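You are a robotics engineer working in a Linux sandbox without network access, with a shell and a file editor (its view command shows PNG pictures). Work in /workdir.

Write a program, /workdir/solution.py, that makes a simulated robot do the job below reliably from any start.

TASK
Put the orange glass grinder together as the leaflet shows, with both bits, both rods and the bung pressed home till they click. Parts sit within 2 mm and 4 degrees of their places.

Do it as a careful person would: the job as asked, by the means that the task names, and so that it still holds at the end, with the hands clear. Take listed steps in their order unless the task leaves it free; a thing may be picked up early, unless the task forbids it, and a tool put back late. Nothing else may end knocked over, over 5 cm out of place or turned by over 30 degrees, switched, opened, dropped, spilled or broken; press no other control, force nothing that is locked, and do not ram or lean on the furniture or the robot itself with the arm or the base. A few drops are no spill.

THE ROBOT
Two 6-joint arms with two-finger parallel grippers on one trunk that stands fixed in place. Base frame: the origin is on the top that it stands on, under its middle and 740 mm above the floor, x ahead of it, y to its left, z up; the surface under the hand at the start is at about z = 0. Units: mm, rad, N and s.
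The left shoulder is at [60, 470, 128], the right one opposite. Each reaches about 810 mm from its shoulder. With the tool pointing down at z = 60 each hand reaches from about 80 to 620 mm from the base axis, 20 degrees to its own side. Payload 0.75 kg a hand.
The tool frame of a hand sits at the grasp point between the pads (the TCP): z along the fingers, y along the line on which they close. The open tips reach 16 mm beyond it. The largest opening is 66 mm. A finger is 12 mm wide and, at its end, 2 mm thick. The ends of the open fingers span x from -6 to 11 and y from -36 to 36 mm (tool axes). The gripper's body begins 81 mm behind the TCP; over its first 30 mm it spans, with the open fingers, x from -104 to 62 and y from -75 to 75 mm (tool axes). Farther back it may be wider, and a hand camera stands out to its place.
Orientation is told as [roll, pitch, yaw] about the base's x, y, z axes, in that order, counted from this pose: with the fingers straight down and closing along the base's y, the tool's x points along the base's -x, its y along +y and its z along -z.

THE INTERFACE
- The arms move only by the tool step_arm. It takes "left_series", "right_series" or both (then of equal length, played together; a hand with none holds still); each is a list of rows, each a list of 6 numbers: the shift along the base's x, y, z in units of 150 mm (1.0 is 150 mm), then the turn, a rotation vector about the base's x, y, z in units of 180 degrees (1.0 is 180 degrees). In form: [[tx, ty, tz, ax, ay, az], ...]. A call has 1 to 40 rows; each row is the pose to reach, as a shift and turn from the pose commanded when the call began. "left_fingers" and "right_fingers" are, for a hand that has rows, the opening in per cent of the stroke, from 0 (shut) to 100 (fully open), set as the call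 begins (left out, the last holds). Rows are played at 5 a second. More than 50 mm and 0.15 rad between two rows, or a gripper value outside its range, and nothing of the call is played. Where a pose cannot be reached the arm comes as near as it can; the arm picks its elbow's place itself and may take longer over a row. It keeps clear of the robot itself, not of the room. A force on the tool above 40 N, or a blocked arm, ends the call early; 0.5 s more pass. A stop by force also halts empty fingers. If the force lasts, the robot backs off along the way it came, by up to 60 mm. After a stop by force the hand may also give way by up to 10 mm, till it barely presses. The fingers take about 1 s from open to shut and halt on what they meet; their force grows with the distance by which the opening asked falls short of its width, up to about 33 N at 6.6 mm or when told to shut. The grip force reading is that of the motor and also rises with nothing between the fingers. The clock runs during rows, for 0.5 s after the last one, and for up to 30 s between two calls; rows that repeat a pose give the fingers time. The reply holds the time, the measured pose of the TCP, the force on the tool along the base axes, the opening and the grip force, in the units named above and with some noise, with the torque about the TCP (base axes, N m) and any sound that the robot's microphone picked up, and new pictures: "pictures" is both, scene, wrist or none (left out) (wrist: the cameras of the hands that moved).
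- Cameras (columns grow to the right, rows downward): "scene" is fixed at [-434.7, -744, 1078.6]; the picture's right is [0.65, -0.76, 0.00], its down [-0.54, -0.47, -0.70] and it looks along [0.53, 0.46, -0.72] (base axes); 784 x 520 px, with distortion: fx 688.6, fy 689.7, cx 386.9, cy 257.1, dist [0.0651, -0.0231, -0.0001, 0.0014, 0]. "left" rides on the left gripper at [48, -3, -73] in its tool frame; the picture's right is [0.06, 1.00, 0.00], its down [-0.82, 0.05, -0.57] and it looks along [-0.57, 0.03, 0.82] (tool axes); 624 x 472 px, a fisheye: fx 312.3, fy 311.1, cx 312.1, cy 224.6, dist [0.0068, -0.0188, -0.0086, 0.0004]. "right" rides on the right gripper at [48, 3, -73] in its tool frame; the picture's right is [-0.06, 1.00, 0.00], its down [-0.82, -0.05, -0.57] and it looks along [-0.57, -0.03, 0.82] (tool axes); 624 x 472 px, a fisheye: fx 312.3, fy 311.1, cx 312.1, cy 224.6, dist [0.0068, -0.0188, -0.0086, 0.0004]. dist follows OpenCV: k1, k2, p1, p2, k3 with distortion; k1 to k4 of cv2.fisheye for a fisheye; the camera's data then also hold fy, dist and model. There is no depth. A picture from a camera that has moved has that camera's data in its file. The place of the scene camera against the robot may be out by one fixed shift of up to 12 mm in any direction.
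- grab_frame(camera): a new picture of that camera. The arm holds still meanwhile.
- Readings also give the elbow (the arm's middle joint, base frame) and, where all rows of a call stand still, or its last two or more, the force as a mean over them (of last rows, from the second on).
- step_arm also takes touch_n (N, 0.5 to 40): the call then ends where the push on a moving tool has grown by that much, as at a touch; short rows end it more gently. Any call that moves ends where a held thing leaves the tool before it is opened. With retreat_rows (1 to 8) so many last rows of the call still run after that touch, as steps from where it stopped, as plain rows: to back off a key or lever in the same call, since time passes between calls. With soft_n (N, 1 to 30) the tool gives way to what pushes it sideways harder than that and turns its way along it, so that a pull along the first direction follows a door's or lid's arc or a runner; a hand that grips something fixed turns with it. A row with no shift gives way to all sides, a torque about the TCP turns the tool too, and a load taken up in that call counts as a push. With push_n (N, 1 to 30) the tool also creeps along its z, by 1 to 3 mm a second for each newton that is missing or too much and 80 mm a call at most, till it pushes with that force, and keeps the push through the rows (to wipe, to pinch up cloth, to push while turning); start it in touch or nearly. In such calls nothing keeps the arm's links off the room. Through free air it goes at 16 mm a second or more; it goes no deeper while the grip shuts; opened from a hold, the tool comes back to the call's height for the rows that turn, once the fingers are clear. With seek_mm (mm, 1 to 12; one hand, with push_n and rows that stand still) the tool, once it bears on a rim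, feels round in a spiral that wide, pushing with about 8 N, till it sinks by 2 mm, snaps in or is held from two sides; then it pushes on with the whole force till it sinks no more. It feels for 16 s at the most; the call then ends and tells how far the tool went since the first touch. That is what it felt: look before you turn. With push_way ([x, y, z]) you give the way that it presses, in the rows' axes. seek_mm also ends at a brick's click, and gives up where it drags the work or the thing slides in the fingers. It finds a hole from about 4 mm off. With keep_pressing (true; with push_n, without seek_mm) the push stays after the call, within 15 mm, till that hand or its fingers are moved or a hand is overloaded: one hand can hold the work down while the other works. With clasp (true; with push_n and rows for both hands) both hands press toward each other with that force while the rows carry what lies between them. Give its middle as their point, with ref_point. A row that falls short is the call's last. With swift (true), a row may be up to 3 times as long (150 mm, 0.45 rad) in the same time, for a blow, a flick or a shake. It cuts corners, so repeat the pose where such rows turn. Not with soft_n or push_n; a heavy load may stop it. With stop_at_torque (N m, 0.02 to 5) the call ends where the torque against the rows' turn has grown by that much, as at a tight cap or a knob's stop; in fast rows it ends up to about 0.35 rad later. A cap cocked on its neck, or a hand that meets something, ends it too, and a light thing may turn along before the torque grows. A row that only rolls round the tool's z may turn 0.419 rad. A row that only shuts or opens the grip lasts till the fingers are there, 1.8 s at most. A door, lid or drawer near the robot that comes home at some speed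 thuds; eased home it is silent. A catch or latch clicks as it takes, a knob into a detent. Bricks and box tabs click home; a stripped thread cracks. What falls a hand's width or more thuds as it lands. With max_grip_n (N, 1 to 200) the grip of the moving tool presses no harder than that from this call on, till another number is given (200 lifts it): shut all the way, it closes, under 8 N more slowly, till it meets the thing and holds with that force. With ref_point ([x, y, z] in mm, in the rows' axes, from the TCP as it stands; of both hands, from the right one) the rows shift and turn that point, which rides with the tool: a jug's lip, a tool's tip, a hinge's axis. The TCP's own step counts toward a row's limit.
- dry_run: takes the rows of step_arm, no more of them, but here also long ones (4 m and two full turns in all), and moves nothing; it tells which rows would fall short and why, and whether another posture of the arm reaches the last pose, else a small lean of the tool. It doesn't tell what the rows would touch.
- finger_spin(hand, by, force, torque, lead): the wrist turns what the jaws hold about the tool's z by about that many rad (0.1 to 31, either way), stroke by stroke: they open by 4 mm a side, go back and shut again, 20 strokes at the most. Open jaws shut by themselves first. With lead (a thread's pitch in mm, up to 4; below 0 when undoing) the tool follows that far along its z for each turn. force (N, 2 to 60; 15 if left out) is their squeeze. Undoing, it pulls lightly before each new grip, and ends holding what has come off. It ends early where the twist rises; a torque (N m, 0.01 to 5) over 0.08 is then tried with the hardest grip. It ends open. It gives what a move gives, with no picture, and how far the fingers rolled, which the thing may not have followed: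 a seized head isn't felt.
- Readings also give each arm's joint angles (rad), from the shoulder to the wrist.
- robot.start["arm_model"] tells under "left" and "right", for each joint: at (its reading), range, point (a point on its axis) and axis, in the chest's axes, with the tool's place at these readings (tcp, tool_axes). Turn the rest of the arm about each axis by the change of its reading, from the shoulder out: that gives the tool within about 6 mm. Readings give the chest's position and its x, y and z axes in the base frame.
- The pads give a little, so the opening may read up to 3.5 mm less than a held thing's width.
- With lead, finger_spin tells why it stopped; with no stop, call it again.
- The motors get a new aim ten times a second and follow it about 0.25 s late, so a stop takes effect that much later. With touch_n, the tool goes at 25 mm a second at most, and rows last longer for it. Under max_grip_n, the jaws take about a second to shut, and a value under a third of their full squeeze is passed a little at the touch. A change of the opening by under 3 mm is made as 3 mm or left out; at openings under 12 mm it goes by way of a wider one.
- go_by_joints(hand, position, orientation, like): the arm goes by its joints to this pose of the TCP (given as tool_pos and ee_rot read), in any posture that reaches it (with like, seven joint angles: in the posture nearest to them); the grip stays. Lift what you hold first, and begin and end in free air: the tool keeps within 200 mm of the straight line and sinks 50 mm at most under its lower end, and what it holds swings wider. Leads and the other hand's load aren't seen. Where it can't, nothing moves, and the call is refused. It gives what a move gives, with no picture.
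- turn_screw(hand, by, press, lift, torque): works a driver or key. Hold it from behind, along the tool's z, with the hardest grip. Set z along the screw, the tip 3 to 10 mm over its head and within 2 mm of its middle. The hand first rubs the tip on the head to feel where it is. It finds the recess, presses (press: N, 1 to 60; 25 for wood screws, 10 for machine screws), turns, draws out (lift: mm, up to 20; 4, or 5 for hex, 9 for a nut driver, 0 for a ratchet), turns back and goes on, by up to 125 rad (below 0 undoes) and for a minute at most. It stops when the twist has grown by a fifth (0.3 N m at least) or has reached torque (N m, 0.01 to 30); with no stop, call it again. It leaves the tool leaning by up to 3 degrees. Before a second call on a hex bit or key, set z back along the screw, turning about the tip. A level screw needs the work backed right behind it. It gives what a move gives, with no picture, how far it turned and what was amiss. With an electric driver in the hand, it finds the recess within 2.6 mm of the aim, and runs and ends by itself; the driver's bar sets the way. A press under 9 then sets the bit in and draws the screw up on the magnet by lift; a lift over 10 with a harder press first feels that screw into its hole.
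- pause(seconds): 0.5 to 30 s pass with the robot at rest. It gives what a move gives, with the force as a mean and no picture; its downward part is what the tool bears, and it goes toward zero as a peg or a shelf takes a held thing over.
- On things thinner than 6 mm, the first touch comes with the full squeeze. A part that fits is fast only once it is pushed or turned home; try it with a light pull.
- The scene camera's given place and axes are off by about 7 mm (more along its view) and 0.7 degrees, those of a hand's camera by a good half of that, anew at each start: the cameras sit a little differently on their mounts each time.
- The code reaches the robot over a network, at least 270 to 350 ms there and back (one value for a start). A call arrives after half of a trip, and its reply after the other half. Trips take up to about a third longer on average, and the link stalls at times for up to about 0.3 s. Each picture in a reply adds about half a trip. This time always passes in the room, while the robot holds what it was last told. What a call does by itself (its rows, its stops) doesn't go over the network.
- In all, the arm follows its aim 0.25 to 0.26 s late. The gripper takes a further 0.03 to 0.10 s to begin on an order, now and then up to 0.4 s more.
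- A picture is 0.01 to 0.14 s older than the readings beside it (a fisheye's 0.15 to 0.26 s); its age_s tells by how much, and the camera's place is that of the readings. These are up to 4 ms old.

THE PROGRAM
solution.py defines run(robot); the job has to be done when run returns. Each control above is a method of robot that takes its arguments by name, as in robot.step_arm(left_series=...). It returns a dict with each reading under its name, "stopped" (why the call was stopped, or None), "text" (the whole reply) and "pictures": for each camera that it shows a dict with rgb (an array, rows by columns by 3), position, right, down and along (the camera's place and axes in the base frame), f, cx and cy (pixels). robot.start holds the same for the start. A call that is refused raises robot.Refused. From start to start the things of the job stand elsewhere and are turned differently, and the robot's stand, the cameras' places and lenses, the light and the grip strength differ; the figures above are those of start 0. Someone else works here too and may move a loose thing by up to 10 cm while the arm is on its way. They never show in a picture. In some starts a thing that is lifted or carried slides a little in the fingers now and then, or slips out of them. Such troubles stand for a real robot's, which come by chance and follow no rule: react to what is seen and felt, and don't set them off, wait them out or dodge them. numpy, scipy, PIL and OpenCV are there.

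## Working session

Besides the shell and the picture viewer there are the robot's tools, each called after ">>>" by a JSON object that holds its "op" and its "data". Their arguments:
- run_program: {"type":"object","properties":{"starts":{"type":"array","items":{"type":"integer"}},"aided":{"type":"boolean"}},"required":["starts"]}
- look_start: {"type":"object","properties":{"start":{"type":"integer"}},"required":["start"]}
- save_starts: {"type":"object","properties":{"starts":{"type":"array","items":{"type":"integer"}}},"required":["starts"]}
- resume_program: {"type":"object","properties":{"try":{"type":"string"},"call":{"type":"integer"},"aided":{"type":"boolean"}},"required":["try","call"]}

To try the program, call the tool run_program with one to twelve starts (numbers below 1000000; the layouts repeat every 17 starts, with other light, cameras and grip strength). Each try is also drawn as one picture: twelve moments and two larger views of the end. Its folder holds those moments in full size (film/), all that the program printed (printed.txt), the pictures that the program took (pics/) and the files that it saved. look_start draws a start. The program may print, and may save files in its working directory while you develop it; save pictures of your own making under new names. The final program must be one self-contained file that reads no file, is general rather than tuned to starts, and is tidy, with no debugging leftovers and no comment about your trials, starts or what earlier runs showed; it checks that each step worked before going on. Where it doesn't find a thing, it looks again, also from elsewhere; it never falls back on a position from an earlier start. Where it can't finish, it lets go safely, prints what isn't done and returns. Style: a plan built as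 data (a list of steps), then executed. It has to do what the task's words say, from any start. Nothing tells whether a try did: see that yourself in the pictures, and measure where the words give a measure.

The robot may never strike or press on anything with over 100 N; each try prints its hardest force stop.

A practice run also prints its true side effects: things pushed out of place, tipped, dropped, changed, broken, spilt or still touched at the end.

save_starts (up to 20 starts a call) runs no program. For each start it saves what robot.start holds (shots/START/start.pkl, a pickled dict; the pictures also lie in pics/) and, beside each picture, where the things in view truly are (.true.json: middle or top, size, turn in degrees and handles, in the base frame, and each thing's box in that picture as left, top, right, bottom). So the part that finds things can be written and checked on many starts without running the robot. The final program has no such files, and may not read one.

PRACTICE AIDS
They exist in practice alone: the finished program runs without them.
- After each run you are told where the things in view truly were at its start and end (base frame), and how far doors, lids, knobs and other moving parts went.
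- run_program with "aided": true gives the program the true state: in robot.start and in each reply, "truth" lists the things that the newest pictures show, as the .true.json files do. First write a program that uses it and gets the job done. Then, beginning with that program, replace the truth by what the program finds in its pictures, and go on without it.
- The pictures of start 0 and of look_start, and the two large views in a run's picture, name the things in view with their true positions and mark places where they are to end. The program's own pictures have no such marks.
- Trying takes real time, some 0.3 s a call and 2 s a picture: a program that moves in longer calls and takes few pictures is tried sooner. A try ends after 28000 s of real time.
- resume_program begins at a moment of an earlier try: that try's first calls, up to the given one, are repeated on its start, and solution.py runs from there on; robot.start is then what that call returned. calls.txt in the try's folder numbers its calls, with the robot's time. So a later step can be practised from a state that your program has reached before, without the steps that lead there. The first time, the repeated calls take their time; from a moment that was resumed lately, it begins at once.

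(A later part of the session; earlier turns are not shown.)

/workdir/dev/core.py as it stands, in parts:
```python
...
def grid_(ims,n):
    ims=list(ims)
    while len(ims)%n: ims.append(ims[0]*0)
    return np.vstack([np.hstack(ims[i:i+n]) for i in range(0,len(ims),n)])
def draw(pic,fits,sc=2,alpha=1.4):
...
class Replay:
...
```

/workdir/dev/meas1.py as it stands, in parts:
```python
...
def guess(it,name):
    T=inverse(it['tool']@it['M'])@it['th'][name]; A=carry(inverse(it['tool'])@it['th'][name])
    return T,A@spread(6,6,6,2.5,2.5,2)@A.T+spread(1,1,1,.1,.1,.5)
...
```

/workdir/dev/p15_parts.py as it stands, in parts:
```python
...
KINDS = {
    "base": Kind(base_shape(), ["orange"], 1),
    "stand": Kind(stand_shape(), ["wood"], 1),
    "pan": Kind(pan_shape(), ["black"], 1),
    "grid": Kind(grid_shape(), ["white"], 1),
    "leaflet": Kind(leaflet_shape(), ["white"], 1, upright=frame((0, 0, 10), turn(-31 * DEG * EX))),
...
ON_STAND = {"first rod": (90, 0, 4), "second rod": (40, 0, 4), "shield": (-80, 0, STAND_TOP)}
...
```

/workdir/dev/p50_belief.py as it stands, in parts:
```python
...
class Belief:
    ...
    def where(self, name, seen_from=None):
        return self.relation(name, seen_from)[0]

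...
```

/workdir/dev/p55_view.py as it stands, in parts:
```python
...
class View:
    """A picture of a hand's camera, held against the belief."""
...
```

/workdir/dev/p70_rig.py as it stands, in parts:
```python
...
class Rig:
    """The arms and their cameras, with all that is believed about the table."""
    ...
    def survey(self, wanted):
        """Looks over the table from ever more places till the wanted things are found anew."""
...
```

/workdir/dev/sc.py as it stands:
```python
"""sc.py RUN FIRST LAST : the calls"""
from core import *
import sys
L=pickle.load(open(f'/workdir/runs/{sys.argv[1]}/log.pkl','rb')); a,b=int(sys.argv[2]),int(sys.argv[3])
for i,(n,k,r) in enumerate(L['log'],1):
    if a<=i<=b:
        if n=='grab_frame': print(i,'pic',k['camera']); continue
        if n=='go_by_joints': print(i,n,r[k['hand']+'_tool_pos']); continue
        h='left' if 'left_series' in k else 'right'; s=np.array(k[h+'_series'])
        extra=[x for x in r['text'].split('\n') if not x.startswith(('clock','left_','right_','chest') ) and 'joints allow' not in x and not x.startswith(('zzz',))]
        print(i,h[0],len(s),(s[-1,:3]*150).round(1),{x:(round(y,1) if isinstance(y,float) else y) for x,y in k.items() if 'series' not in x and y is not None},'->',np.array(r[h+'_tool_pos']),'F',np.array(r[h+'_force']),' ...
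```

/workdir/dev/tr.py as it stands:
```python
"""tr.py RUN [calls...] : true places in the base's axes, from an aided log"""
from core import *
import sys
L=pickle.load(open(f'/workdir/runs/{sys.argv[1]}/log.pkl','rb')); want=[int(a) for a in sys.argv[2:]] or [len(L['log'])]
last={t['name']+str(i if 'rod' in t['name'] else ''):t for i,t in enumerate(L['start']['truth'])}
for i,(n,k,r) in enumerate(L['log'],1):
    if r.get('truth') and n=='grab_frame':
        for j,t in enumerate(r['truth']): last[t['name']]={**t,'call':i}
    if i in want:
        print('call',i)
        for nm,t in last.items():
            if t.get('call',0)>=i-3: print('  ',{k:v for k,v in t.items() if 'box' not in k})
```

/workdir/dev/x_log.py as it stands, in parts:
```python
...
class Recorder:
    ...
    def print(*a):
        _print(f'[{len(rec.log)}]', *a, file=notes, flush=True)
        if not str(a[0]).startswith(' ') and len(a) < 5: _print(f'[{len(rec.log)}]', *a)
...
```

```bash
cd /workdir; head -c 6000 tmp/truth.txt; ls runs/017_start5 runs/017_start5/film
```

```text
0
    draining stand (429.0, 171.0, 16.0) [340.0, 60.0, 32.0] -90.0 0
    filler bung (366.0, -235.0, 10.0) [22.0, 22.0, 19.0] -137.0 0
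    grinder leaflet (548.0, -292.0, 133.0) [420.0, 193.0, 265.0] -95.0 0
    grinder motor base (259.0, -94.0, 63.0) [170.0, 190.0, 126.0] -96.0 0
    grinder water pan (176.0, 179.0, 13.0) [136.0, 136.0, 26.0] 2.0 0
    grinder work grid (166.0, -284.0, 12.0) [129.0, 129.0, 23.0] 79.0 0
    large grinding bit (225.0, -410.0, 11.0) [19.0, 19.0, 22.0] 141.0 0
    shield rod (430.0, 81.0, 42.0) [16.0, 16.0, 75.0] -90.0 0
    shield rod (430.0, 131.0, 42.0) [16.0, 16.0, 75.0] -90.0 0
    small grinding bit (273.0, -271.0, 15.0) [14.0, 14.0, 29.0] -64.0 0
    splash shield (429.0, 251.0, 69.0) [138.0, 18.0, 102.0] -90.0 0
    wick sponge (285.0, -490.0, 23.0) [26.0, 13.0, 46.0] 141.0 0
1
    draining stand (378.0, 267.0, 16.0) [340.0, 60.0, 32.0] -71.0 0
    filler bung (397.0, -46.0, 10.0) [22.0, 22.0, 19.0] 143.0 0
    grinder leaflet (569.0, -228.0, 133.0) [420.0, 193.0, 265.0] -78.0 0
    grinder motor base (244.0, -48.0, 63.0) [170.0, 190.0, 126.0] -155.0 0
    grinder water pan (117.0, 228.0, 13.0) [136.0, 136.0, 26.0] -27.0 0
    grinder work grid (111.0, -276.0, 12.0) [129.0, 129.0, 23.0] 76.0 0
    large grinding bit (274.0, -390.0, 11.0) [19.0, 19.0, 22.0] -95.0 0
    shield rod (391.0, 229.0, 42.0) [16.0, 16.0, 75.0] -71.0 0
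    shield rod (407.0, 182.0, 42.0) [16.0, 16.0, 75.0] -71.0 0
    small grinding bit (387.0, -225.0, 15.0) [14.0, 14.0, 29.0] -29.0 0
    splash shield (352.0, 343.0, 69.0) [138.0, 18.0, 102.0] -71.0 0
    wick sponge (277.0, -201.0, 23.0) [26.0, 13.0, 46.0] 143.0 0
2
    draining stand (352.0, 240.0, 16.0) [340.0, 60.0, 32.0] -84.0 0
    filler bung (99.0, 83.0, 10.0) [22.0, 22.0, 19.0] 7.0 0
    grinder leaflet (550.0, -119.0, 133.0) [420.0, 193.0, 265.0] -93.0 0
    grinder motor base (194.0, -37.0, 63.0) [170.0, 190.0, 126.0] -91.0 0
    grinder water pan (144.0, 277.0, 13.0) [136.0, 136.0, 26.0] -91.0 0
    grinder work grid (139.0, -283.0, 12.0) [129.0, 129.0, 23.0] -20.0 0
    large grinding bit (381.0, -130.0, 11.0) [19.0, 19.0, 22.0] -25.0 0
    shield rod (356.0, 200.0, 42.0) [16.0, 16.0, 75.0] -84.0 0
    shield rod (361.0, 150.0, 42.0) [16.0, 16.0, 75.0] -84.0 0
    small grinding bit (313.0, -421.0, 15.0) [14.0, 14.0, 29.0] 36.0 0
    splash shield (343.0, 319.0, 69.0) [138.0, 18.0, 102.0] -84.0 0
    wick sponge (283.0, -161.0, 23.0) [26.0, 13.0, 46.0] -172.0 0
3
    draining stand (389.0, 237.0, 16.0) [340.0, 60.0, 32.0] -91.0 0
    filler bung (436.0, 185.0, 11.0) [22.0, 22.0, 19.0] 87.0 90
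    grinder leaflet (519.0, -232.0, 133.0) [420.0, 193.0, 265.0] -91.0 0
    grinder motor base (171.0, -6.0, 63.0) [170.0, 190.0, 126.0] 173.0 0
    grinder water pan (208.0, 193.0, 13.0) [136.0, 136.0, 26.0] 90.0 0
    grinder work grid (258.0, -251.0, 12.0) [129.0, 129.0, 23.0] -114.0 0
    large grinding bit (206.0, -418.0, 11.0) [19.0, 19.0, 22.0] 91.0 0
    shield rod (389.0, 147.0, 42.0) [16.0, 16.0, 75.0] -91.0 0
    shield rod (389.0, 197.0, 42.0) [16.0, 16.0, 75.0] -91.0 0
    small grinding bit (135.0, -176.0, 15.0) [14.0, 14.0, 29.0] 34.0 0
    splash shield (390.0, 317.0, 69.0) [138.0, 18.0, 102.0] -91.0 0
    wick sponge (63.0, -240.0, 23.0) [26.0, 13.0, 46.0] -165.0 0
4
    draining stand (519.0, 233.0, 16.0) [340.0, 60.0, 32.0] -75.0 0
    filler bung (229.0, 74.0, 10.0) [22.0, 22.0, 19.0] -65.0 0
    grinder leaflet (597.0, -214.0, 133.0) [420.0, 193.0, 265.0] -93.0 0
    grinder motor base (315.0, -50.0, 63.0) [170.0, 190.0, 126.0] -90.0 0
    grinder water pan (148.0, 245.0, 13.0) [136.0, 136.0, 26.0] 124.0 0
    grinder work grid (56.0, -153.0, 12.0) [129.0, 129.0, 23.0] 39.0 0
    large grinding bit (437.0, -308.0, 11.0) [19.0, 19.0, 22.0] 71.0 0
    shield rod (529.0, 195.0, 42.0) [16.0, 16.0, 75.0] -75.0 0
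    shield rod (541.0, 146.0, 42.0) [16.0, 16.0, 75.0] -75.0 0
    small grinding bit (234.0, -249.0, 15.0) [14.0, 14.0, 29.0] -123.0 0
    splash shield (499.0, 311.0, 69.0) [138.0, 18.0, 102.0] -75.0 0
    wick sponge (305.0, -191.0, 23.0) [26.0, 13.0, 46.0] -154.0 0
5
    draining stand (354.0, 270.0, 16.0) [340.0, 60.0, 32.0] -109.0 0
    filler bung (123.0, 90.0, 10.0) [22.0, 22.0, 19.0] -45.0 0
    grinder leaflet (517.0, -269.0, 133.0) [420.0, 193.0, 265.0] -97.0 0
    grinder motor base (191.0, -59.0, 63.0) [170.0, 190.0, 126.0] -79.0 0
    grinder water pan (137.0, 271.0, 13.0) [136.0, 136.0, 26.0] -174.0 0
    grinder work grid (199.0, -271.0, 12.0) [129.0, 129.0, 23.0] -76.0 0
    large grinding bit (174.0, -392.0, 11.0) [19.0, 19.0, 22.0] -74.0 0
    shield rod (324.0, 185.0, 42.0) [16.0, 16.0, 75.0] -109.0 0
    shield rod (341.0, 233.0, 42.0) [16.0, 16.0, 75.0] -109.0 0
    small grinding bit (321.0, -285.0, 15.0) [14.0, 14.0, 29.0] 98.0 0
    splash shield (381.0, 346.0, 69.0) [138.0, 18.0, 102.0] -109.0 0
    wick sponge (350.0, -232.0, 23.0) [26.0, 13.0, 46.0] 84.0 0
6
    draining stand (322.0, 264.0, 16.0) [340.0, 60.0, 32.0] -88.0 0
    filler bung (401.0, -34.0, 10.0) [22.0, 22.0, 19.0] 37.0 0
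    grinder leaflet (565.0, -228.0, 133.0) [420.0, 193.0, 265.0] -101.0 0
    grinder motor base (252.0, -98.0, 63.0) [170.0, 190.0, 126.0] -6.0 0
    grinder water pan (157.0, 198.0, 13.0) [136.0, 136.0, 26.0] -95.0 0
    grinder work grid (323.0, -408.0, 12.0) [129.0, 129.0, 23.0] -128.0 0
    large grinding bit (151.0, -267.0, 11.0) [19.0, 19.0, 22.0] 116.0 0
    shield rod (324.0, 224.0, 42.0) [16.0, 16.0, 75.0] -88.0 0
    shield rod (326.0, 174.0, 42.0) [16.0, 16.0, 75.0] -88.0 0
    small grinding bit (395.0, -205.0, 15.0) [14.0, 14.0, 29.0] -44.0 0
    splash shield (319.0, 344.0, 69.0) [138.0, 18.0, 102.0] -88.0 0
    wick sponge (382.0, -87.0, 23.0) [26.0, 13.0, 46.0] -9.0 0
7
    draining stand (444.0, 250.0, 16.0) [340.0, 60.0, 32.0] -81.0 0
    filler bung (458.0, 41.0, 10.0) [22.0, 22.0, 19.0] 0.0 0
    grinder leaflet (611.0, -89.0, 133.0) [420.0, 193.0, 265.0] -90.0 0
    gruns/017_start5:
calls.txt
film
film.png
log.pkl
notes.txt
pics
printed.txt
solution.py

runs/017_start5/film:
00_0s.png
01_11s.png
02_38s.png
03_45s.png
04_60s.png
05_76s.png
06_95s.png
07_107s.png
08_125s.png
09_139s.png
10_155s.png
11_170s.png
```

```bash
cd /workdir/dev; ls -t | head -40; export OMP_NUM_THREADS=1; python sc.py 017_start5 26 64 | cut -c1-260; cat t_plan.py 2>/dev/null
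```

```text
rp.py
x_log.py
p80_job.py
p75_grips.py
p55_view.py
t_held2.py
p20_picture.py
p10_shape.py
cu.py
t_held.py
core.py
hv.py
p70_rig.py
p00_head.py
p40_arm.py
dbg2.py
p60_room.py
p15_parts.py
tr.py
dbg1.py
sc.py
id5.py
id4.py
x_id.py
id3.py
id2.py
id1.py
js.py
t1.py
x_rig.py
t2.py
sv.py
p50_belief.py
p30_hand.py
t3.py
e6.py
replay2.py
replay1.py
col.py
fits0.pkl
26 pic left
27 l 8 [ 39.4 -54.4 -55.3] {'left_fingers': 42.0} -> [144.8 206.4  99.8] F [-2.3  7.9 -1.7] w 28.0 0.2 
28 l 8 [  0.    0.4 -33.9] {} -> [146.9 202.9  70.5] F [-1.5 -1.8  4.9] w 28.0 0.1 
29 pic left
30 l 2 [0. 0. 0.] {'left_fingers': 26.9} -> [147.2 203.   70. ] F [ 1.4 -0.3  4.4] w 17.9 0.0 
31 l 7 [ -0.7   1.1 -24. ] {} -> [146.4 203.4  46.2] F [-0.6 -1.   4.6] w 17.9 0.1 
32 l 2 [0.2 0.9 0. ] {} -> [146.2 204.1  45.6] F [ 0.5 -2.3  4.4] w 17.9 0.0 
33 pic left
34 l 6 [  0.5  -0.  -21.7] {} -> [146.7 204.2  24.4] F [-0.6 -1.8  3.8] w 17.9 0.1 
35 pic left
36 l 8 [0. 0. 0.] {'max_grip_n': 200, 'left_fingers': 0.0} -> [147.1 204.7  23.7] F [-1.9  2.5  7.1] w 2.2 33.5 
37 l 16 [-1.2 -1.8 88.9] {} -> [145.5 206.2 102. ] F [ 0.5  0.5 -7. ] w 2.2 33.7 
38 pic left
39 l 27 [  56.3 -247.2   65.5] {} -> [201.  -41.8 169.1] F [-4.  15.2 -4.8] w 2.2 33.3 
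40 pic left
41 l 13 [-39.8  67.7  62.7] {} -> [163.8  19.3 222. ] F [  2.6 -12.5   3.4] w 2.2 32.6 
42 pic left
43 l 33 [-22.7 -95.9 -62.3] {} -> [140.4 -71.3 169. ] F [-1.6 19.  -7. ] w 2.2 33.1 
44 pic left
45 l 4 [ 0.6 -1.9  7.9] {} -> [141.1 -73.8 175.1] F [-1.8 17.  -7.2] w 2.2 32.9 
46 pic left
47 l 5 [-0.2  1.2  5.1] {} -> [141.4 -75.3 163.3] F [  2.6 -21.4   3.8] w 2.2 32.8 
48 l 3 [ 2.   1.3 -2.1] {} -> [141.7 -74.5 162.2] F [  2.1 -10.   -0.7] w 2.2 32.8 
49 l 2 [-0.3  0.7 -0.1] {} -> [141.7 -74.1 162. ] F [  1.7 -20.5   2.3] w 2.2 33.3 
50 pic left
51 l 8 [ -1.   -1.7 -32.7] {} -> [140.3 -73.9 148.1] F [  0.8 -14.4  10.4] w 3.0 32.7 
52 l 6 [  2.    0.2 -41.6] {} -> [141.4 -74.7 122.1] F [-0.9 -0.1  8.8] w 8.0 33.1 
53 l 3 [-0.5  2.6 27.7] {} -> [140.3 -72.9 127.9] F [ 0.5 -8.1  3.5] w 6.7 32.4 
54 l 2 [ 0.7 -0.3  0.1] {} -> [140.5 -72.3 128.3] F [-2.1  0.3  0.9] w 6.7 32.8 
55 l 2 [ 0.6 -0.8  0.1] {} -> [140.6 -72.5 128.7] F [  1.  -13.7   6.8] w 6.6 32.7 
56 l 2 [ 0.5 -0.5  0.1] {} -> [140.9 -72.6 129. ] F [ -0.1 -15.    8.1] w 6.6 32.7 
57 l 2 [ 0.3 -0.4  0.1] {} -> [141.1 -72.6 129.3] F [-2.2 -0.9  2.1] w 6.6 32.6 
58 l 2 [ 0.1 -0.4  0.1] {} -> [141.2 -72.9 129.7] F [-0.6 -8.5  5.5] w 6.6 32.8 
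59 l 2 [ 0.1 -0.2  0. ] {} -> [141.4 -73.  129.9] F [-0.3 -8.1  5.6] w 6.6 33.0 
60 l 7 [-0.2  2.2 33.3] {} -> [143.7 -70.5 159.3] F [-2.  11.9 -6.7] w 2.2 33.3 
61 l 7 [ 0.2 -0.9  7.1] {} -> [143.9 -71.9 174.7] F [-2.3 19.5 -7.5] w 2.2 33.2 
62 l 7 [-0.1 -0.2 26.6] {} -> [143.8 -71.8 200.7] F [-2.5 19.3 -7.5] w 2.2 33.0 
```

```bash
cd /workdir/dev; export OMP_NUM_THREADS=1; python sv.py 017_start5 38 52 1; python tr.py 017_start5 38 44 50 | cut -c1-250
```

```text
38 l pan 0.67 0.93 s147 x1 |
40 l base!! 0.23 0.67 s37 x-1 | pan 0.68 0.93 s155 x3 |
42 l pan 0.70 0.91 s160 x1 | base 0.46 0.60 s49 x1 |
44 l base 0.66 0.66 s23 x0 | pan 0.70 0.94 s159 x5 |
46 l base 0.56 0.68 s25 x1 | pan 0.71 0.89 s160 x0 |
50 l base 0.66 0.66 s24 x0 | pan 0.70 0.95 s159 x0 |
call 38
   {'name': 'grinder motor base', 'centre': [191.0, -59.0, 63.0], 'size': [170.0, 190.0, 126.0], 'yaw': -79.0, 'tilt': 0, 'foot_top_z': [0.0, 126.0], 'call': 38}
   {'name': 'grinder water pan', 'centre': [135.0, 273.0, 91.0], 'size': [136.0, 136.0, 26.0], 'yaw': -174.0, 'tilt': 0, 'foot_top_z': [78.0, 105.0], 'call': 38}
   {'name': 'grinder work grid', 'centre': [199.0, -271.0, 12.0], 'size': [129.0, 129.0, 23.0], 'yaw': -76.0, 'tilt': 0, 'foot_top_z': [0.0, 23.0], 'call': 38}
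   {'name': 'wick sponge', 'centre': [350.0, -232.0, 23.0], 'size': [26.0, 13.0, 46.0], 'yaw': 84.0, 'tilt': 0, 'foot_top_z': [0.0, 46.0], 'call': 38}
   {'name': 'splash shield', 'centre': [381.0, 346.0, 69.0], 'size': [138.0, 18.0, 102.0], 'yaw': -109.0, 'tilt': 0, 'foot_top_z': [18.0, 120.0], 'call': 38}
   {'name': 'large grinding bit', 'centre': [174.0, -392.0, 11.0], 'size': [19.0, 19.0, 22.0], 'yaw': -74.0, 'tilt': 0, 'foot_top_z': [0.0, 22.0], 'call': 38}
   {'name': 'small grinding bit', 'centre': [321.0, -285.0, 15.0], 'size': [14.0, 14.0, 29.0], 'yaw': 98.0, 'tilt': 0, 'foot_top_z': [0.0, 29.0], 'call': 38}
   {'name': 'filler bung', 'centre': [123.0, 90.0, 10.0], 'size': [22.0, 22.0, 19.0], 'yaw': -45.0, 'tilt': 0, 'foot_top_z': [0.0, 19.0], 'call': 38}
   {'name': 'grinder leaflet', 'centre': [517.0, -269.0, 133.0], 'size': [420.0, 193.0, 265.0], 'yaw': -97.0, 'tilt': 0, 'foot_top_z': [0.0, 265.0], 'call': 38}
   {'name': 'draining stand', 'centre': [354.0, 270.0, 16.0], 'size': [340.0, 60.0, 32.0], 'yaw': -109.0, 'tilt': 0, 'foot_top_z': [0.0, 32.0], 'call': 38}
   {'name': 'shield rod', 'centre': [324.0, 185.0, 42.0], 'size': [16.0, 16.0, 75.0], 'yaw': -109.0, 'tilt': 0, 'foot_top_z': [4.0, 79.0], 'call': 38}
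call 44
   {'name': 'grinder motor base', 'centre': [191.0, -59.0, 63.0], 'size': [170.0, 190.0, 126.0], 'yaw': -79.0, 'tilt': 0, 'foot_top_z': [0.0, 126.0], 'call': 44}
   {'name': 'grinder water pan', 'centre': [205.0, -53.0, 153.0], 'size': [136.0, 136.0, 26.0], 'yaw': 101.0, 'tilt': 1, 'foot_top_z': [139.0, 168.0], 'call': 44}
   {'name': 'grinder work grid', 'centre': [199.0, -271.0, 12.0], 'size': [129.0, 129.0, 23.0], 'yaw': -76.0, 'tilt': 0, 'foot_top_z': [0.0, 23.0], 'call': 44}
   {'name': 'wick sponge', 'centre': [350.0, -232.0, 23.0], 'size': [26.0, 13.0, 46.0], 'yaw': 84.0, 'tilt': 0, 'foot_top_z': [0.0, 46.0], 'call': 44}
   {'name': 'splash shield', 'centre': [381.0, 346.0, 69.0], 'size': [138.0, 18.0, 102.0], 'yaw': -109.0, 'tilt': 0, 'foot_top_z': [18.0, 120.0], 'call': 44}
   {'name': 'large grinding bit', 'centre': [174.0, -392.0, 11.0], 'size': [19.0, 19.0, 22.0], 'yaw': -74.0, 'tilt': 0, 'foot_top_z': [0.0, 22.0], 'call': 44}
   {'name': 'small grinding bit', 'centre': [321.0, -285.0, 15.0], 'size': [14.0, 14.0, 29.0], 'yaw': 98.0, 'tilt': 0, 'foot_top_z': [0.0, 29.0], 'call': 44}
   {'name': 'filler bung', 'centre': [123.0, 90.0, 10.0], 'size': [22.0, 22.0, 19.0], 'yaw': -45.0, 'tilt': 0, 'foot_top_z': [0.0, 19.0], 'call': 44}
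   {'name': 'grinder leaflet', 'centre': [517.0, -269.0, 133.0], 'size': [420.0, 193.0, 265.0], 'yaw': -97.0, 'tilt': 0, 'foot_top_z': [0.0, 265.0], 'call': 44}
   {'name': 'draining stand', 'centre': [354.0, 270.0, 16.0], 'size': [340.0, 60.0, 32.0], 'yaw': -109.0, 'tilt': 0, 'foot_top_z': [0.0, 32.0], 'call': 44}
   {'name': 'shield rod', 'centre': [324.0, 185.0, 42.0], 'size': [16.0, 16.0, 75.0], 'yaw': -109.0, 'tilt': 0, 'foot_top_z': [4.0, 79.0], 'call': 44}
call 50
   {'name': 'grinder motor base', 'centre': [191.0, -59.0, 63.0], 'size': [170.0, 190.0, 126.0], 'yaw': -79.0, 'tilt': 0, 'foot_top_z': [0.0, 126.0], 'call': 50}
   {'name': 'grinder water pan', 'centre': [207.0, -57.0, 146.0], 'size': [136.0, 136.0, 26.0], 'yaw': 100.0, 'tilt': 0, 'foot_top_z': [132.0, 160.0], 'call': 50}
   {'name': 'grinder work grid', 'centre': [199.0, -271.0, 12.0], 'size': [129.0, 129.0, 23.0], 'yaw': -76.0, 'tilt': 0, 'foot_top_z': [0.0, 23.0], 'call': 50}
   {'name': 'wick sponge', 'centre': [350.0, -232.0, 23.0], 'size': [26.0, 13.0, 46.0], 'yaw': 84.0, 'tilt': 0, 'foot_top_z': [0.0, 46.0], 'call': 50}
   {'name': 'splash shield', 'centre': [381.0, 346.0, 69.0], 'size': [138.0, 18.0, 102.0], 'yaw': -109.0, 'tilt': 0, 'foot_top_z': [18.0, 120.0], 'call': 50}
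   {'name': 'large grinding bit', 'centre': [174.0, -392.0, 11.0], 'size': [19.0, 19.0, 22.0], 'yaw': -74.0, 'tilt': 0, 'foot_top_z': [0.0, 22.0], 'call': 50}
   {'name': 'small grinding bit', 'centre': [321.0, -285.0, 15.0], 'size': [14.0, 14.0, 29.0], 'yaw': 98.0, 'tilt': 0, 'foot_top_z': [0.0, 29.0], 'call': 50}
   {'name': 'filler bung', 'centre': [123.0, 90.0, 10.0], 'size': [22.0, 22.0, 19.0], 'yaw': -45.0, 'tilt': 0, 'foot_top_z': [0.0, 19.0], 'call': 50}
   {'name': 'grinder leaflet', 'centre': [517.0, -269.0, 133.0], 'size': [420.0, 193.0, 265.0], 'yaw': -97.0, 'tilt': 0, 'foot_top_z': [0.0, 265.0], 'call': 50}
   {'name': 'draining stand', 'centre': [354.0, 270.0, 16.0], 'size': [340.0, 60.0, 32.0], 'yaw': -109.0, 'tilt': 0, 'foot_top_z': [0.0, 32.0], 'call': 50}
   {'name': 'shield rod', 'centre': [324.0, 185.0, 42.0], 'size': [16.0, 16.0, 75.0], 'yaw': -109.0, 'tilt': 0, 'foot_top_z': [4.0, 79.0], 'call': 50}
```

View /workdir/tmp/a.png

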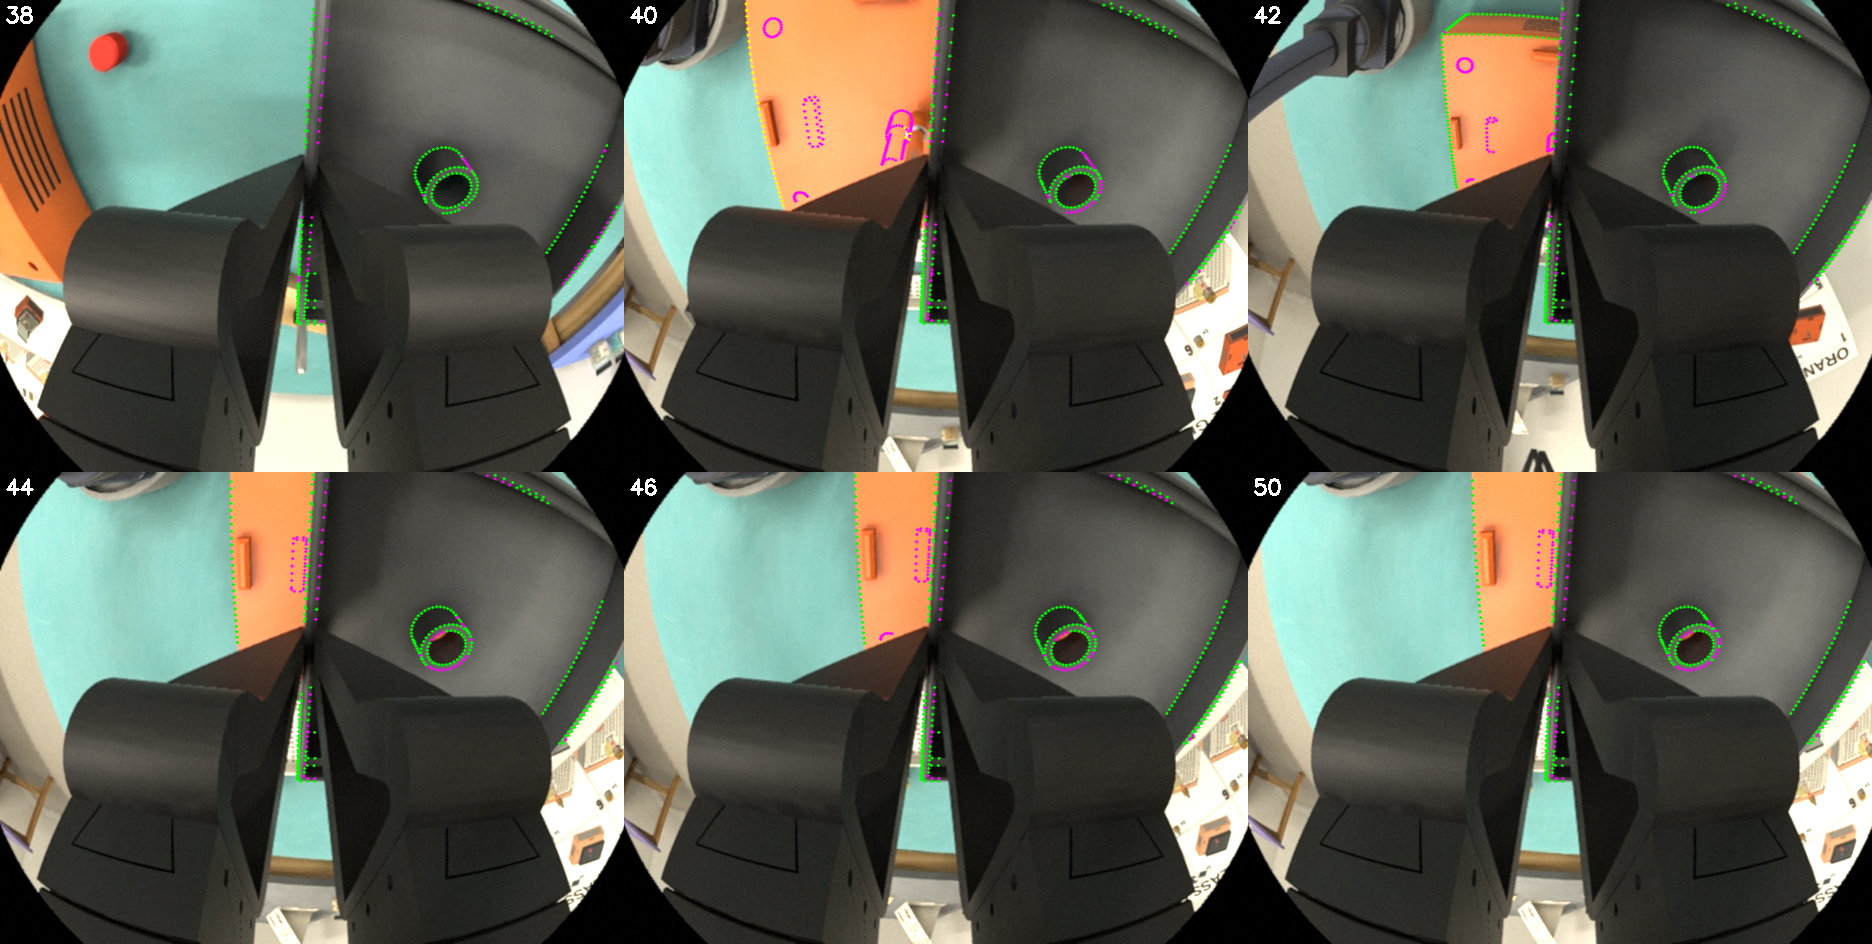

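```bash
cd /workdir/dev; export OMP_NUM_THREADS=1; python sv.py 017_start5 1 26 0.75
```

```text
6 l stand 0.74 0.90 s267 x0 | pan 0.60 0.92 s162 x8 | bung 0.75 0.94 s12 x0 |
8 r grid 0.83 0.92 s289 x1 | sponge 0.74 1.00 s21 x1 | large bit 0.60 0.95 s19 x3 |
10 l stand 0.51 1.00 s80 x6 | base 0.54 0.67 s70 x1 |
13 r base 0.38 0.87 s71 x4 |
16 l pan 0.58 0.92 s181 x13 | stand 0.86 1.00 s85 x1 |
18 r base 0.49 0.71 s56 x1 | grid 0.88 0.91 s289 x1 | small bit 0.62 0.68 s10 x0 |
20 l stand 0.52 1.00 s55 x1 |
23 r leaflet 0.67 0.82 s45 x1 |
26 l stand 0.86 0.90 s101 x1 | pan 0.64 0.93 s355 x4 |
```

View /workdir/tmp/a.png

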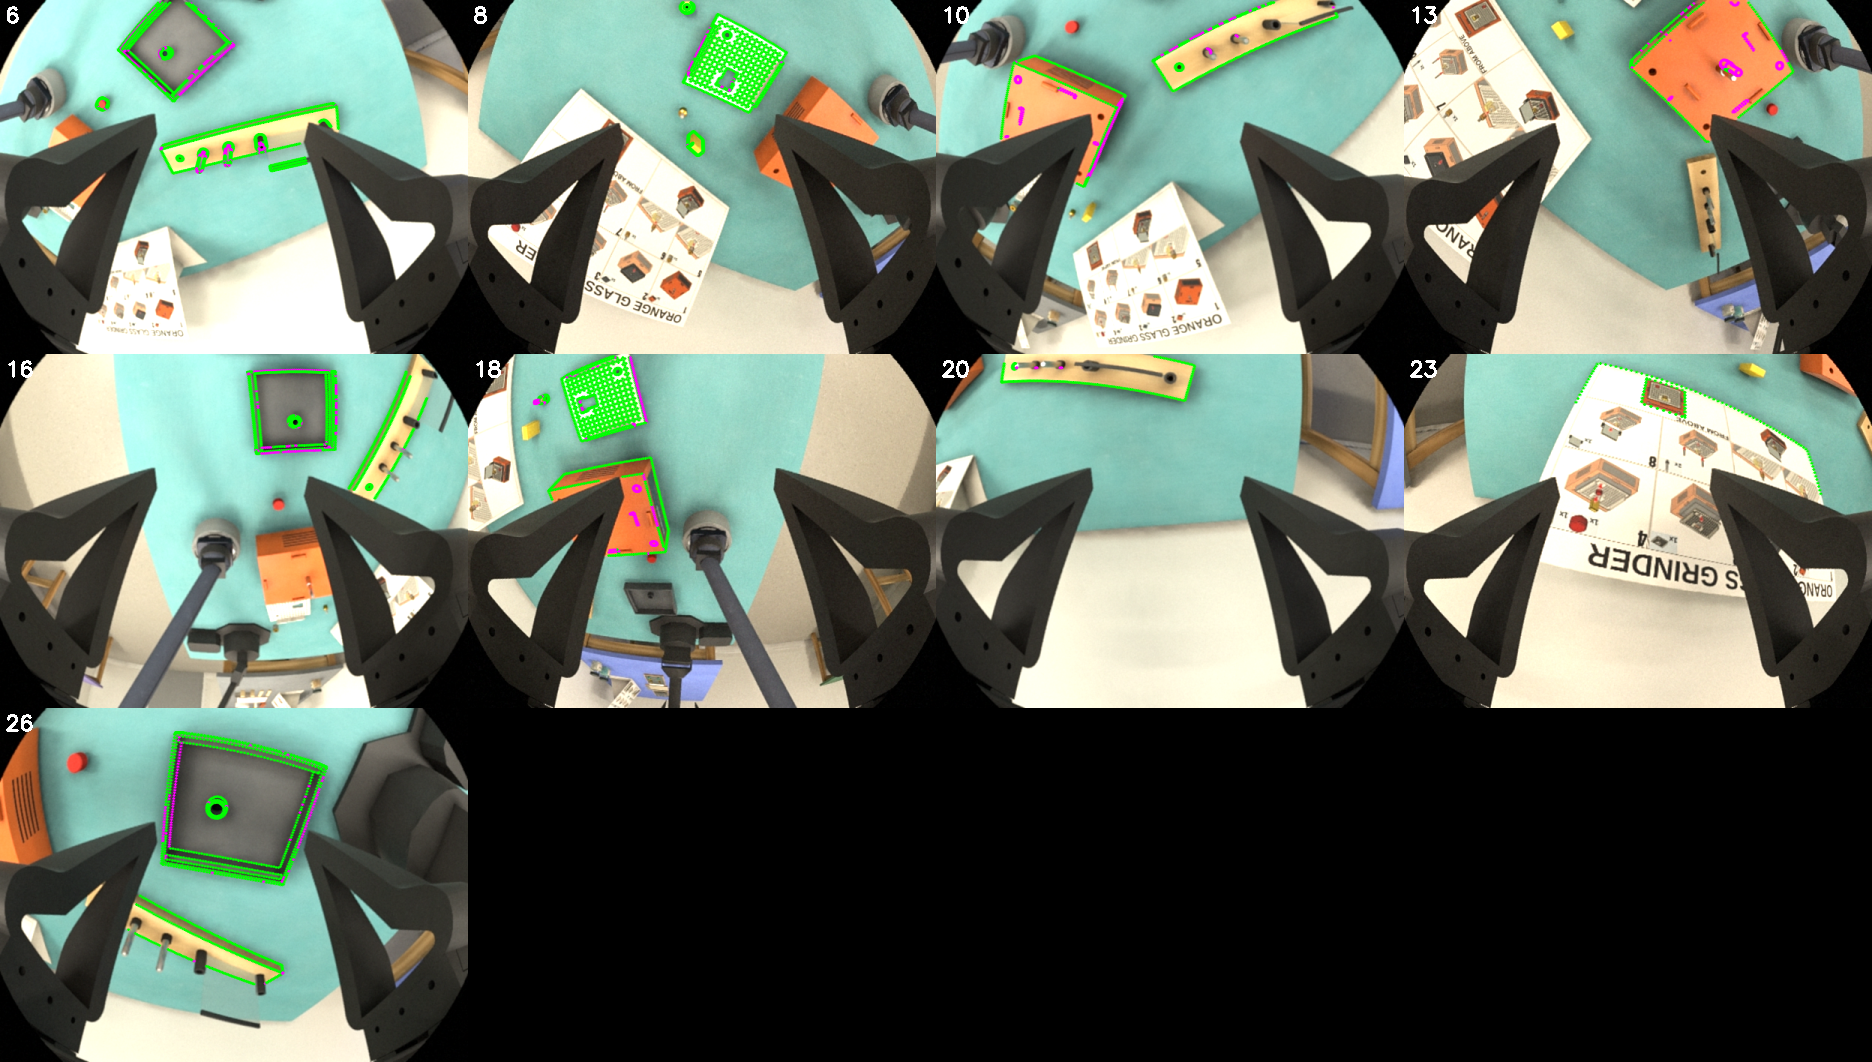

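```bash
cd /workdir/dev; export OMP_NUM_THREADS=1; cat > dbg3.py <<'E'
from core import *
R=Replay('017_start5',upto=11); rig=Rig(R)
_att=View.attempt
fits=[]
def att(s,shape,guess,cov,but):
    g=_att(s,shape,guess,cov,but)
    if shape is KINDS['base'].shape:
        T=s.belief.where(s.camera)@g.fit.pose if g.fit else guess
        print(len(R.log),guess[:3,3],np.degrees(np.arctan2(guess[1,0],guess[0,0])).round(),'->',T[:3,3],np.degrees(np.arctan2(T[1,0],T[0,0])).round(),'score %.2f agree %.2f supp %.0f share %.2f'%(g.score,g.agreement,g.support,g.share))
        if len(R.log)==10 and g.fit: fits.append(draw(s.picture,[g.fit],2,1.2)[60:560,100:600])
    return g
View.attempt=att
try: rig.survey(set(KINDS) - set(ON_STAND))
except Done: pass
cv2.imwrite('/workdir/tmp/a.png',grid_(fits,3))
E
python dbg3.py
```

```text
6 [115.69  50.23   0.  ] -112.0 -> [175.8  -37.92  14.5 ] -104.0 score 0.22 agree 0.29 supp 6 share 0.17
6 [115.69  50.23   0.  ] 158.0 -> [115.69  50.23   0.  ] 158.0 score 0.00 agree 0.00 supp 0 share 0.00
6 [175.8  -37.92   0.  ] -14.0 -> [175.8  -37.92   0.  ] -14.0 score 0.00 agree 0.44 supp 0 share 0.10
6 [175.8  -37.92   0.  ] 76.0 -> [175.8  -37.92   0.  ] 76.0 score 0.00 agree 0.64 supp 0 share 0.07
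6 [175.8  -37.92   0.  ] 166.0 -> [175.8  -37.92   0.  ] 166.0 score 0.00 agree 0.70 supp 0 share 0.08
8 [ 149.91 -136.88    0.  ] -22.0 -> [198.32 -79.59  27.26] 8.0 score 0.69 agree 0.76 supp 45 share 0.28
8 [ 149.91 -136.88    0.  ] -67.0 -> [204.92 -72.48 -10.97] -82.0 score 0.80 agree 0.78 supp 60 share 0.34
8 [204.92 -72.48   0.  ] 8.0 -> [199.44 -79.34  26.6 ] 7.0 score 0.69 agree 0.79 supp 45 share 0.30
8 [204.92 -72.48   0.  ] 98.0 -> [205.1  -72.16 -11.05] 98.0 score 0.60 agree 0.75 supp 51 share 0.38
8 [204.92 -72.48   0.  ] -172.0 -> [199.57 -79.15  26.76] -173.0 score 0.48 agree 0.75 supp 45 share 0.40
8 [ 280.88 -147.29    0.  ] -135.0 -> [204.89 -72.49 -10.97] -82.0 score 0.80 agree 0.79 supp 60 share 0.34
8 [ 280.88 -147.29    0.  ] 67.0 -> [204.89 -72.45 -11.1 ] 98.0 score 0.60 agree 0.72 supp 50 share 0.38
8 [204.89 -72.49   0.  ] 8.0 -> [199.53 -79.05  26.56] 7.0 score 0.69 agree 0.80 supp 44 share 0.30
8 [204.89 -72.49   0.  ] 98.0 -> [205.17 -72.11 -11.07] 98.0 score 0.60 agree 0.74 supp 51 share 0.38
8 [204.89 -72.49   0.  ] -172.0 -> [199.31 -79.37  26.94] -173.0 score 0.48 agree 0.74 supp 45 share 0.40
10 [180.95 -10.04   0.  ] -45.0 -> [182.28 -44.39   0.75] -80.0 score 0.31 agree 0.62 supp 47 share 0.71
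10 [180.95 -10.04   0.  ] 45.0 -> [196.2  -63.69  -0.27] 10.0 score 0.19 agree 0.57 supp 27 share 0.62
10 [182.28 -44.39   0.  ] 10.0 -> [195.68 -63.32   1.12] 10.0 score 0.19 agree 0.58 supp 27 share 0.61
10 [182.28 -44.39   0.  ] 100.0 -> [185.2  -61.48   0.24] 101.0 score 0.54 agree 0.67 supp 70 share 0.67
10 [182.28 -44.39   0.  ] -170.0 -> [197.2  -69.79  -0.67] -169.0 score 0.37 agree 0.62 supp 42 share 0.57
```

View /workdir/tmp/a.png

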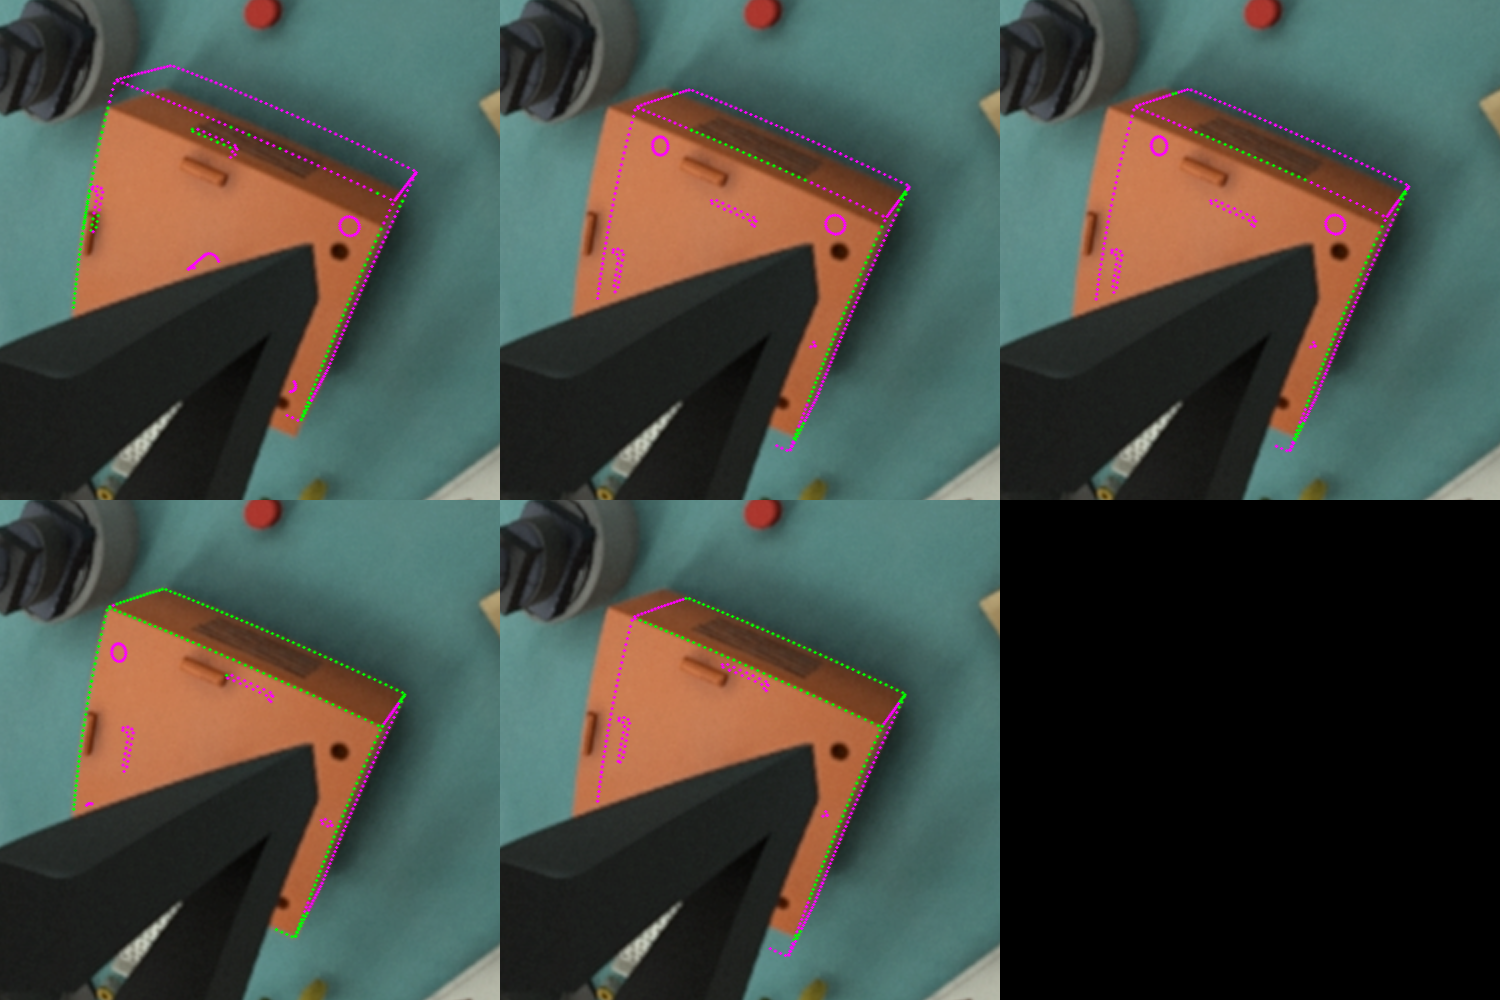

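```bash
cd /workdir/runs; for k in 1 2 3 4 5 6; do stat -c '%y %n' 017_start$k/solution.py 017_start$k/log.pkl 017_start$k/film.png| cut -c12-19,36-; done; stat -c '%y %n' ../solution.py; df -h /workdir | tail -1; du -sh 017_start1; cd ../dev; export OMP_NUM_THREADS=1; python sc.py 017_start6 40 73 | cut -c1-330
```

```text
13:12:25 017_start1/solution.py
13:37:09 017_start1/log.pkl
00:00:00 017_start1/film.png
13:12:44 017_start2/solution.py
13:30:37 017_start2/log.pkl
00:00:00 017_start2/film.png
13:12:27 017_start3/solution.py
13:33:27 017_start3/log.pkl
00:00:00 017_start3/film.png
13:12:25 017_start4/solution.py
13:16:50 017_start4/log.pkl
00:00:00 017_start4/film.png
13:12:28 017_start5/solution.py
13:16:04 017_start5/log.pkl
00:00:00 017_start5/film.png
13:12:44 017_start6/solution.py
13:36:11 017_start6/log.pkl
00:00:00 017_start6/film.png
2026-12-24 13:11:39.047639684 +0000 ../solution.py
/dev/vda        252G  3.0G   79G   4% /
128M	017_start1
40 l 2 [ 0.4  0.5 -0. ] {} -> [258.9 -47.2 118.6] F [-0.8  0.5  0.9] w 2.3 33.0 
41 l 2 [ 0.1  0.4 -0. ] {} -> [258.9 -46.8 116.9] F [ 0.9 -6.5  3.1] w 2.3 33.0 
42 pic left
43 l 19 [0. 0. 0.] {'push_n': 5, 'push_way': [0, 0, -1], 'soft_n': 2} -> [259.1 -46.3  95.3] F [ 2.3 -8.5 12.1] w 2.3 32.9 
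44 pic left
45 l 3 [0. 0. 0.] {'push_n': 10, 'push_way': [0, 0, -1], 'seek_mm': 3} -> [261.  -46.3  95.1] F [-2.8  3.4  5.4] w 2.3 32.8 the left tool went since the first touch: [2.1, 0.4, -0.4]
46 pic left
47 l 3 [0. 0. 0.] {'push_n': 10, 'push_way': [0, 0, -1], 'seek_mm': 3} -> [260.1 -45.8  94.8] F [  5.9 -15.9  14.7] w 2.3 33.2 the left tool went since the first touch: [-1.1, 0.2, -0.2]
48 pic left
49 l 8 [0. 0. 0.] {'push_n': 1, 'push_way': [0, 0, -1]} -> [258.6 -44.9  95.3] F [ 4.3 -9.3  7.6] w 2.2 33.2 
50 l 7 [-0.9  1.5 43.3] {} -> [256.1 -42.7 112.3] F [  4.7 -10.6  -8.9] w 2.4 32.6 
51 l 8 [-1.3  3.  26.2] {} -> [254.9 -38.9 130.5] F [ 3.1 -7.7 -9.9] w 2.3 33.0 
52 l 7 [-1.2  3.9 27.6] {} -> [252.3 -34.3 158.6] F [ 0.8 -0.3 -6.5] w 2.3 33.2 
53 l 8 [-0.7  1.4  4.8] {} -> [251.2 -32.4 187. ] F [-4.8 17.3 -7.3] w 2.3 33.0 
54 go_by_joints [250.9, -32.1, 187.7]
55 l 5 [  7.8 -17.6 -23.2] {} -> [258.1 -47.1 173.1] F [-1.4  8.8 -1.5] w 2.3 33.5 
56 pic left
57 l 9 [ 0.4  6.3 -1.4] {} -> [257.9 -41.3 172.4] F [-2.5  6.9 -0.4] w 2.3 32.9 
58 pic left
59 l 5 [-2.   0.6  7.3] {} -> [258.2 -43.6 156.6] F [  6.6 -19.6   2.3] w 2.3 32.8 
60 l 2 [-0.3  1.1 -0.2] {} -> [258.  -42.4 156.9] F [ 2.3 -7.8 -3. ] w 2.3 32.9 
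61 pic left
62 l 8 [  2.6  -1.7 -32.2] {} -> [257.7 -42.3 125.3] F [ 2.2 -8.8 -2.2] w 2.3 32.9 
63 l 3 [  0.2  -0.3 -26.4] {} -> [258.1 -41.3 121. ] F [-0.7  3.5  0.9] w 2.3 33.2 
64 l 2 [-0.1 -0.8  0.1] {} -> [258.3 -41.5 118.6] F [-5.1 14.9 -4.5] w 2.3 33.0 
65 l 2 [-0.2 -0.8  0.1] {} -> [258.5 -42.2 118.7] F [-1.7  6.1 -0.9] w 2.3 33.1 
66 pic left
67 l 19 [0. 0. 0.] {'push_n': 5, 'push_way': [0, 0, -1], 'soft_n': 2} -> [259.1 -43.1 107.5] F [-0.5 -1.1  4.2] w 2.3 33.1 
68 pic left
69 l 3 [0. 0. 0.] {'push_n': 10, 'push_way': [0, 0, -1], 'seek_mm': 3} -> [260.4 -41.9  95. ] F [  2.5 -15.4   9.7] w 2.2 32.8 the left tool went since the first touch: [1.8, 0.8, 0.3]
70 pic left
71 l 3 [0. 0. 0.] {'push_n': 10, 'push_way': [0, 0, -1], 'seek_mm': 3} -> [259.3 -41.7  94.8] F [  6.  -26.   10.4] w 2.2 33.3 the left tool went since the first touch: [-0.9, 0.1, -0.2]
72 pic left
73 l 8 [0. 0. 0.] {'push_n': 1, 'push_way': [0, 0, -1]} -> [259.3 -41.6  94.9] F [  5.3 -22.8   4.5] w 2.2 33.1 
```

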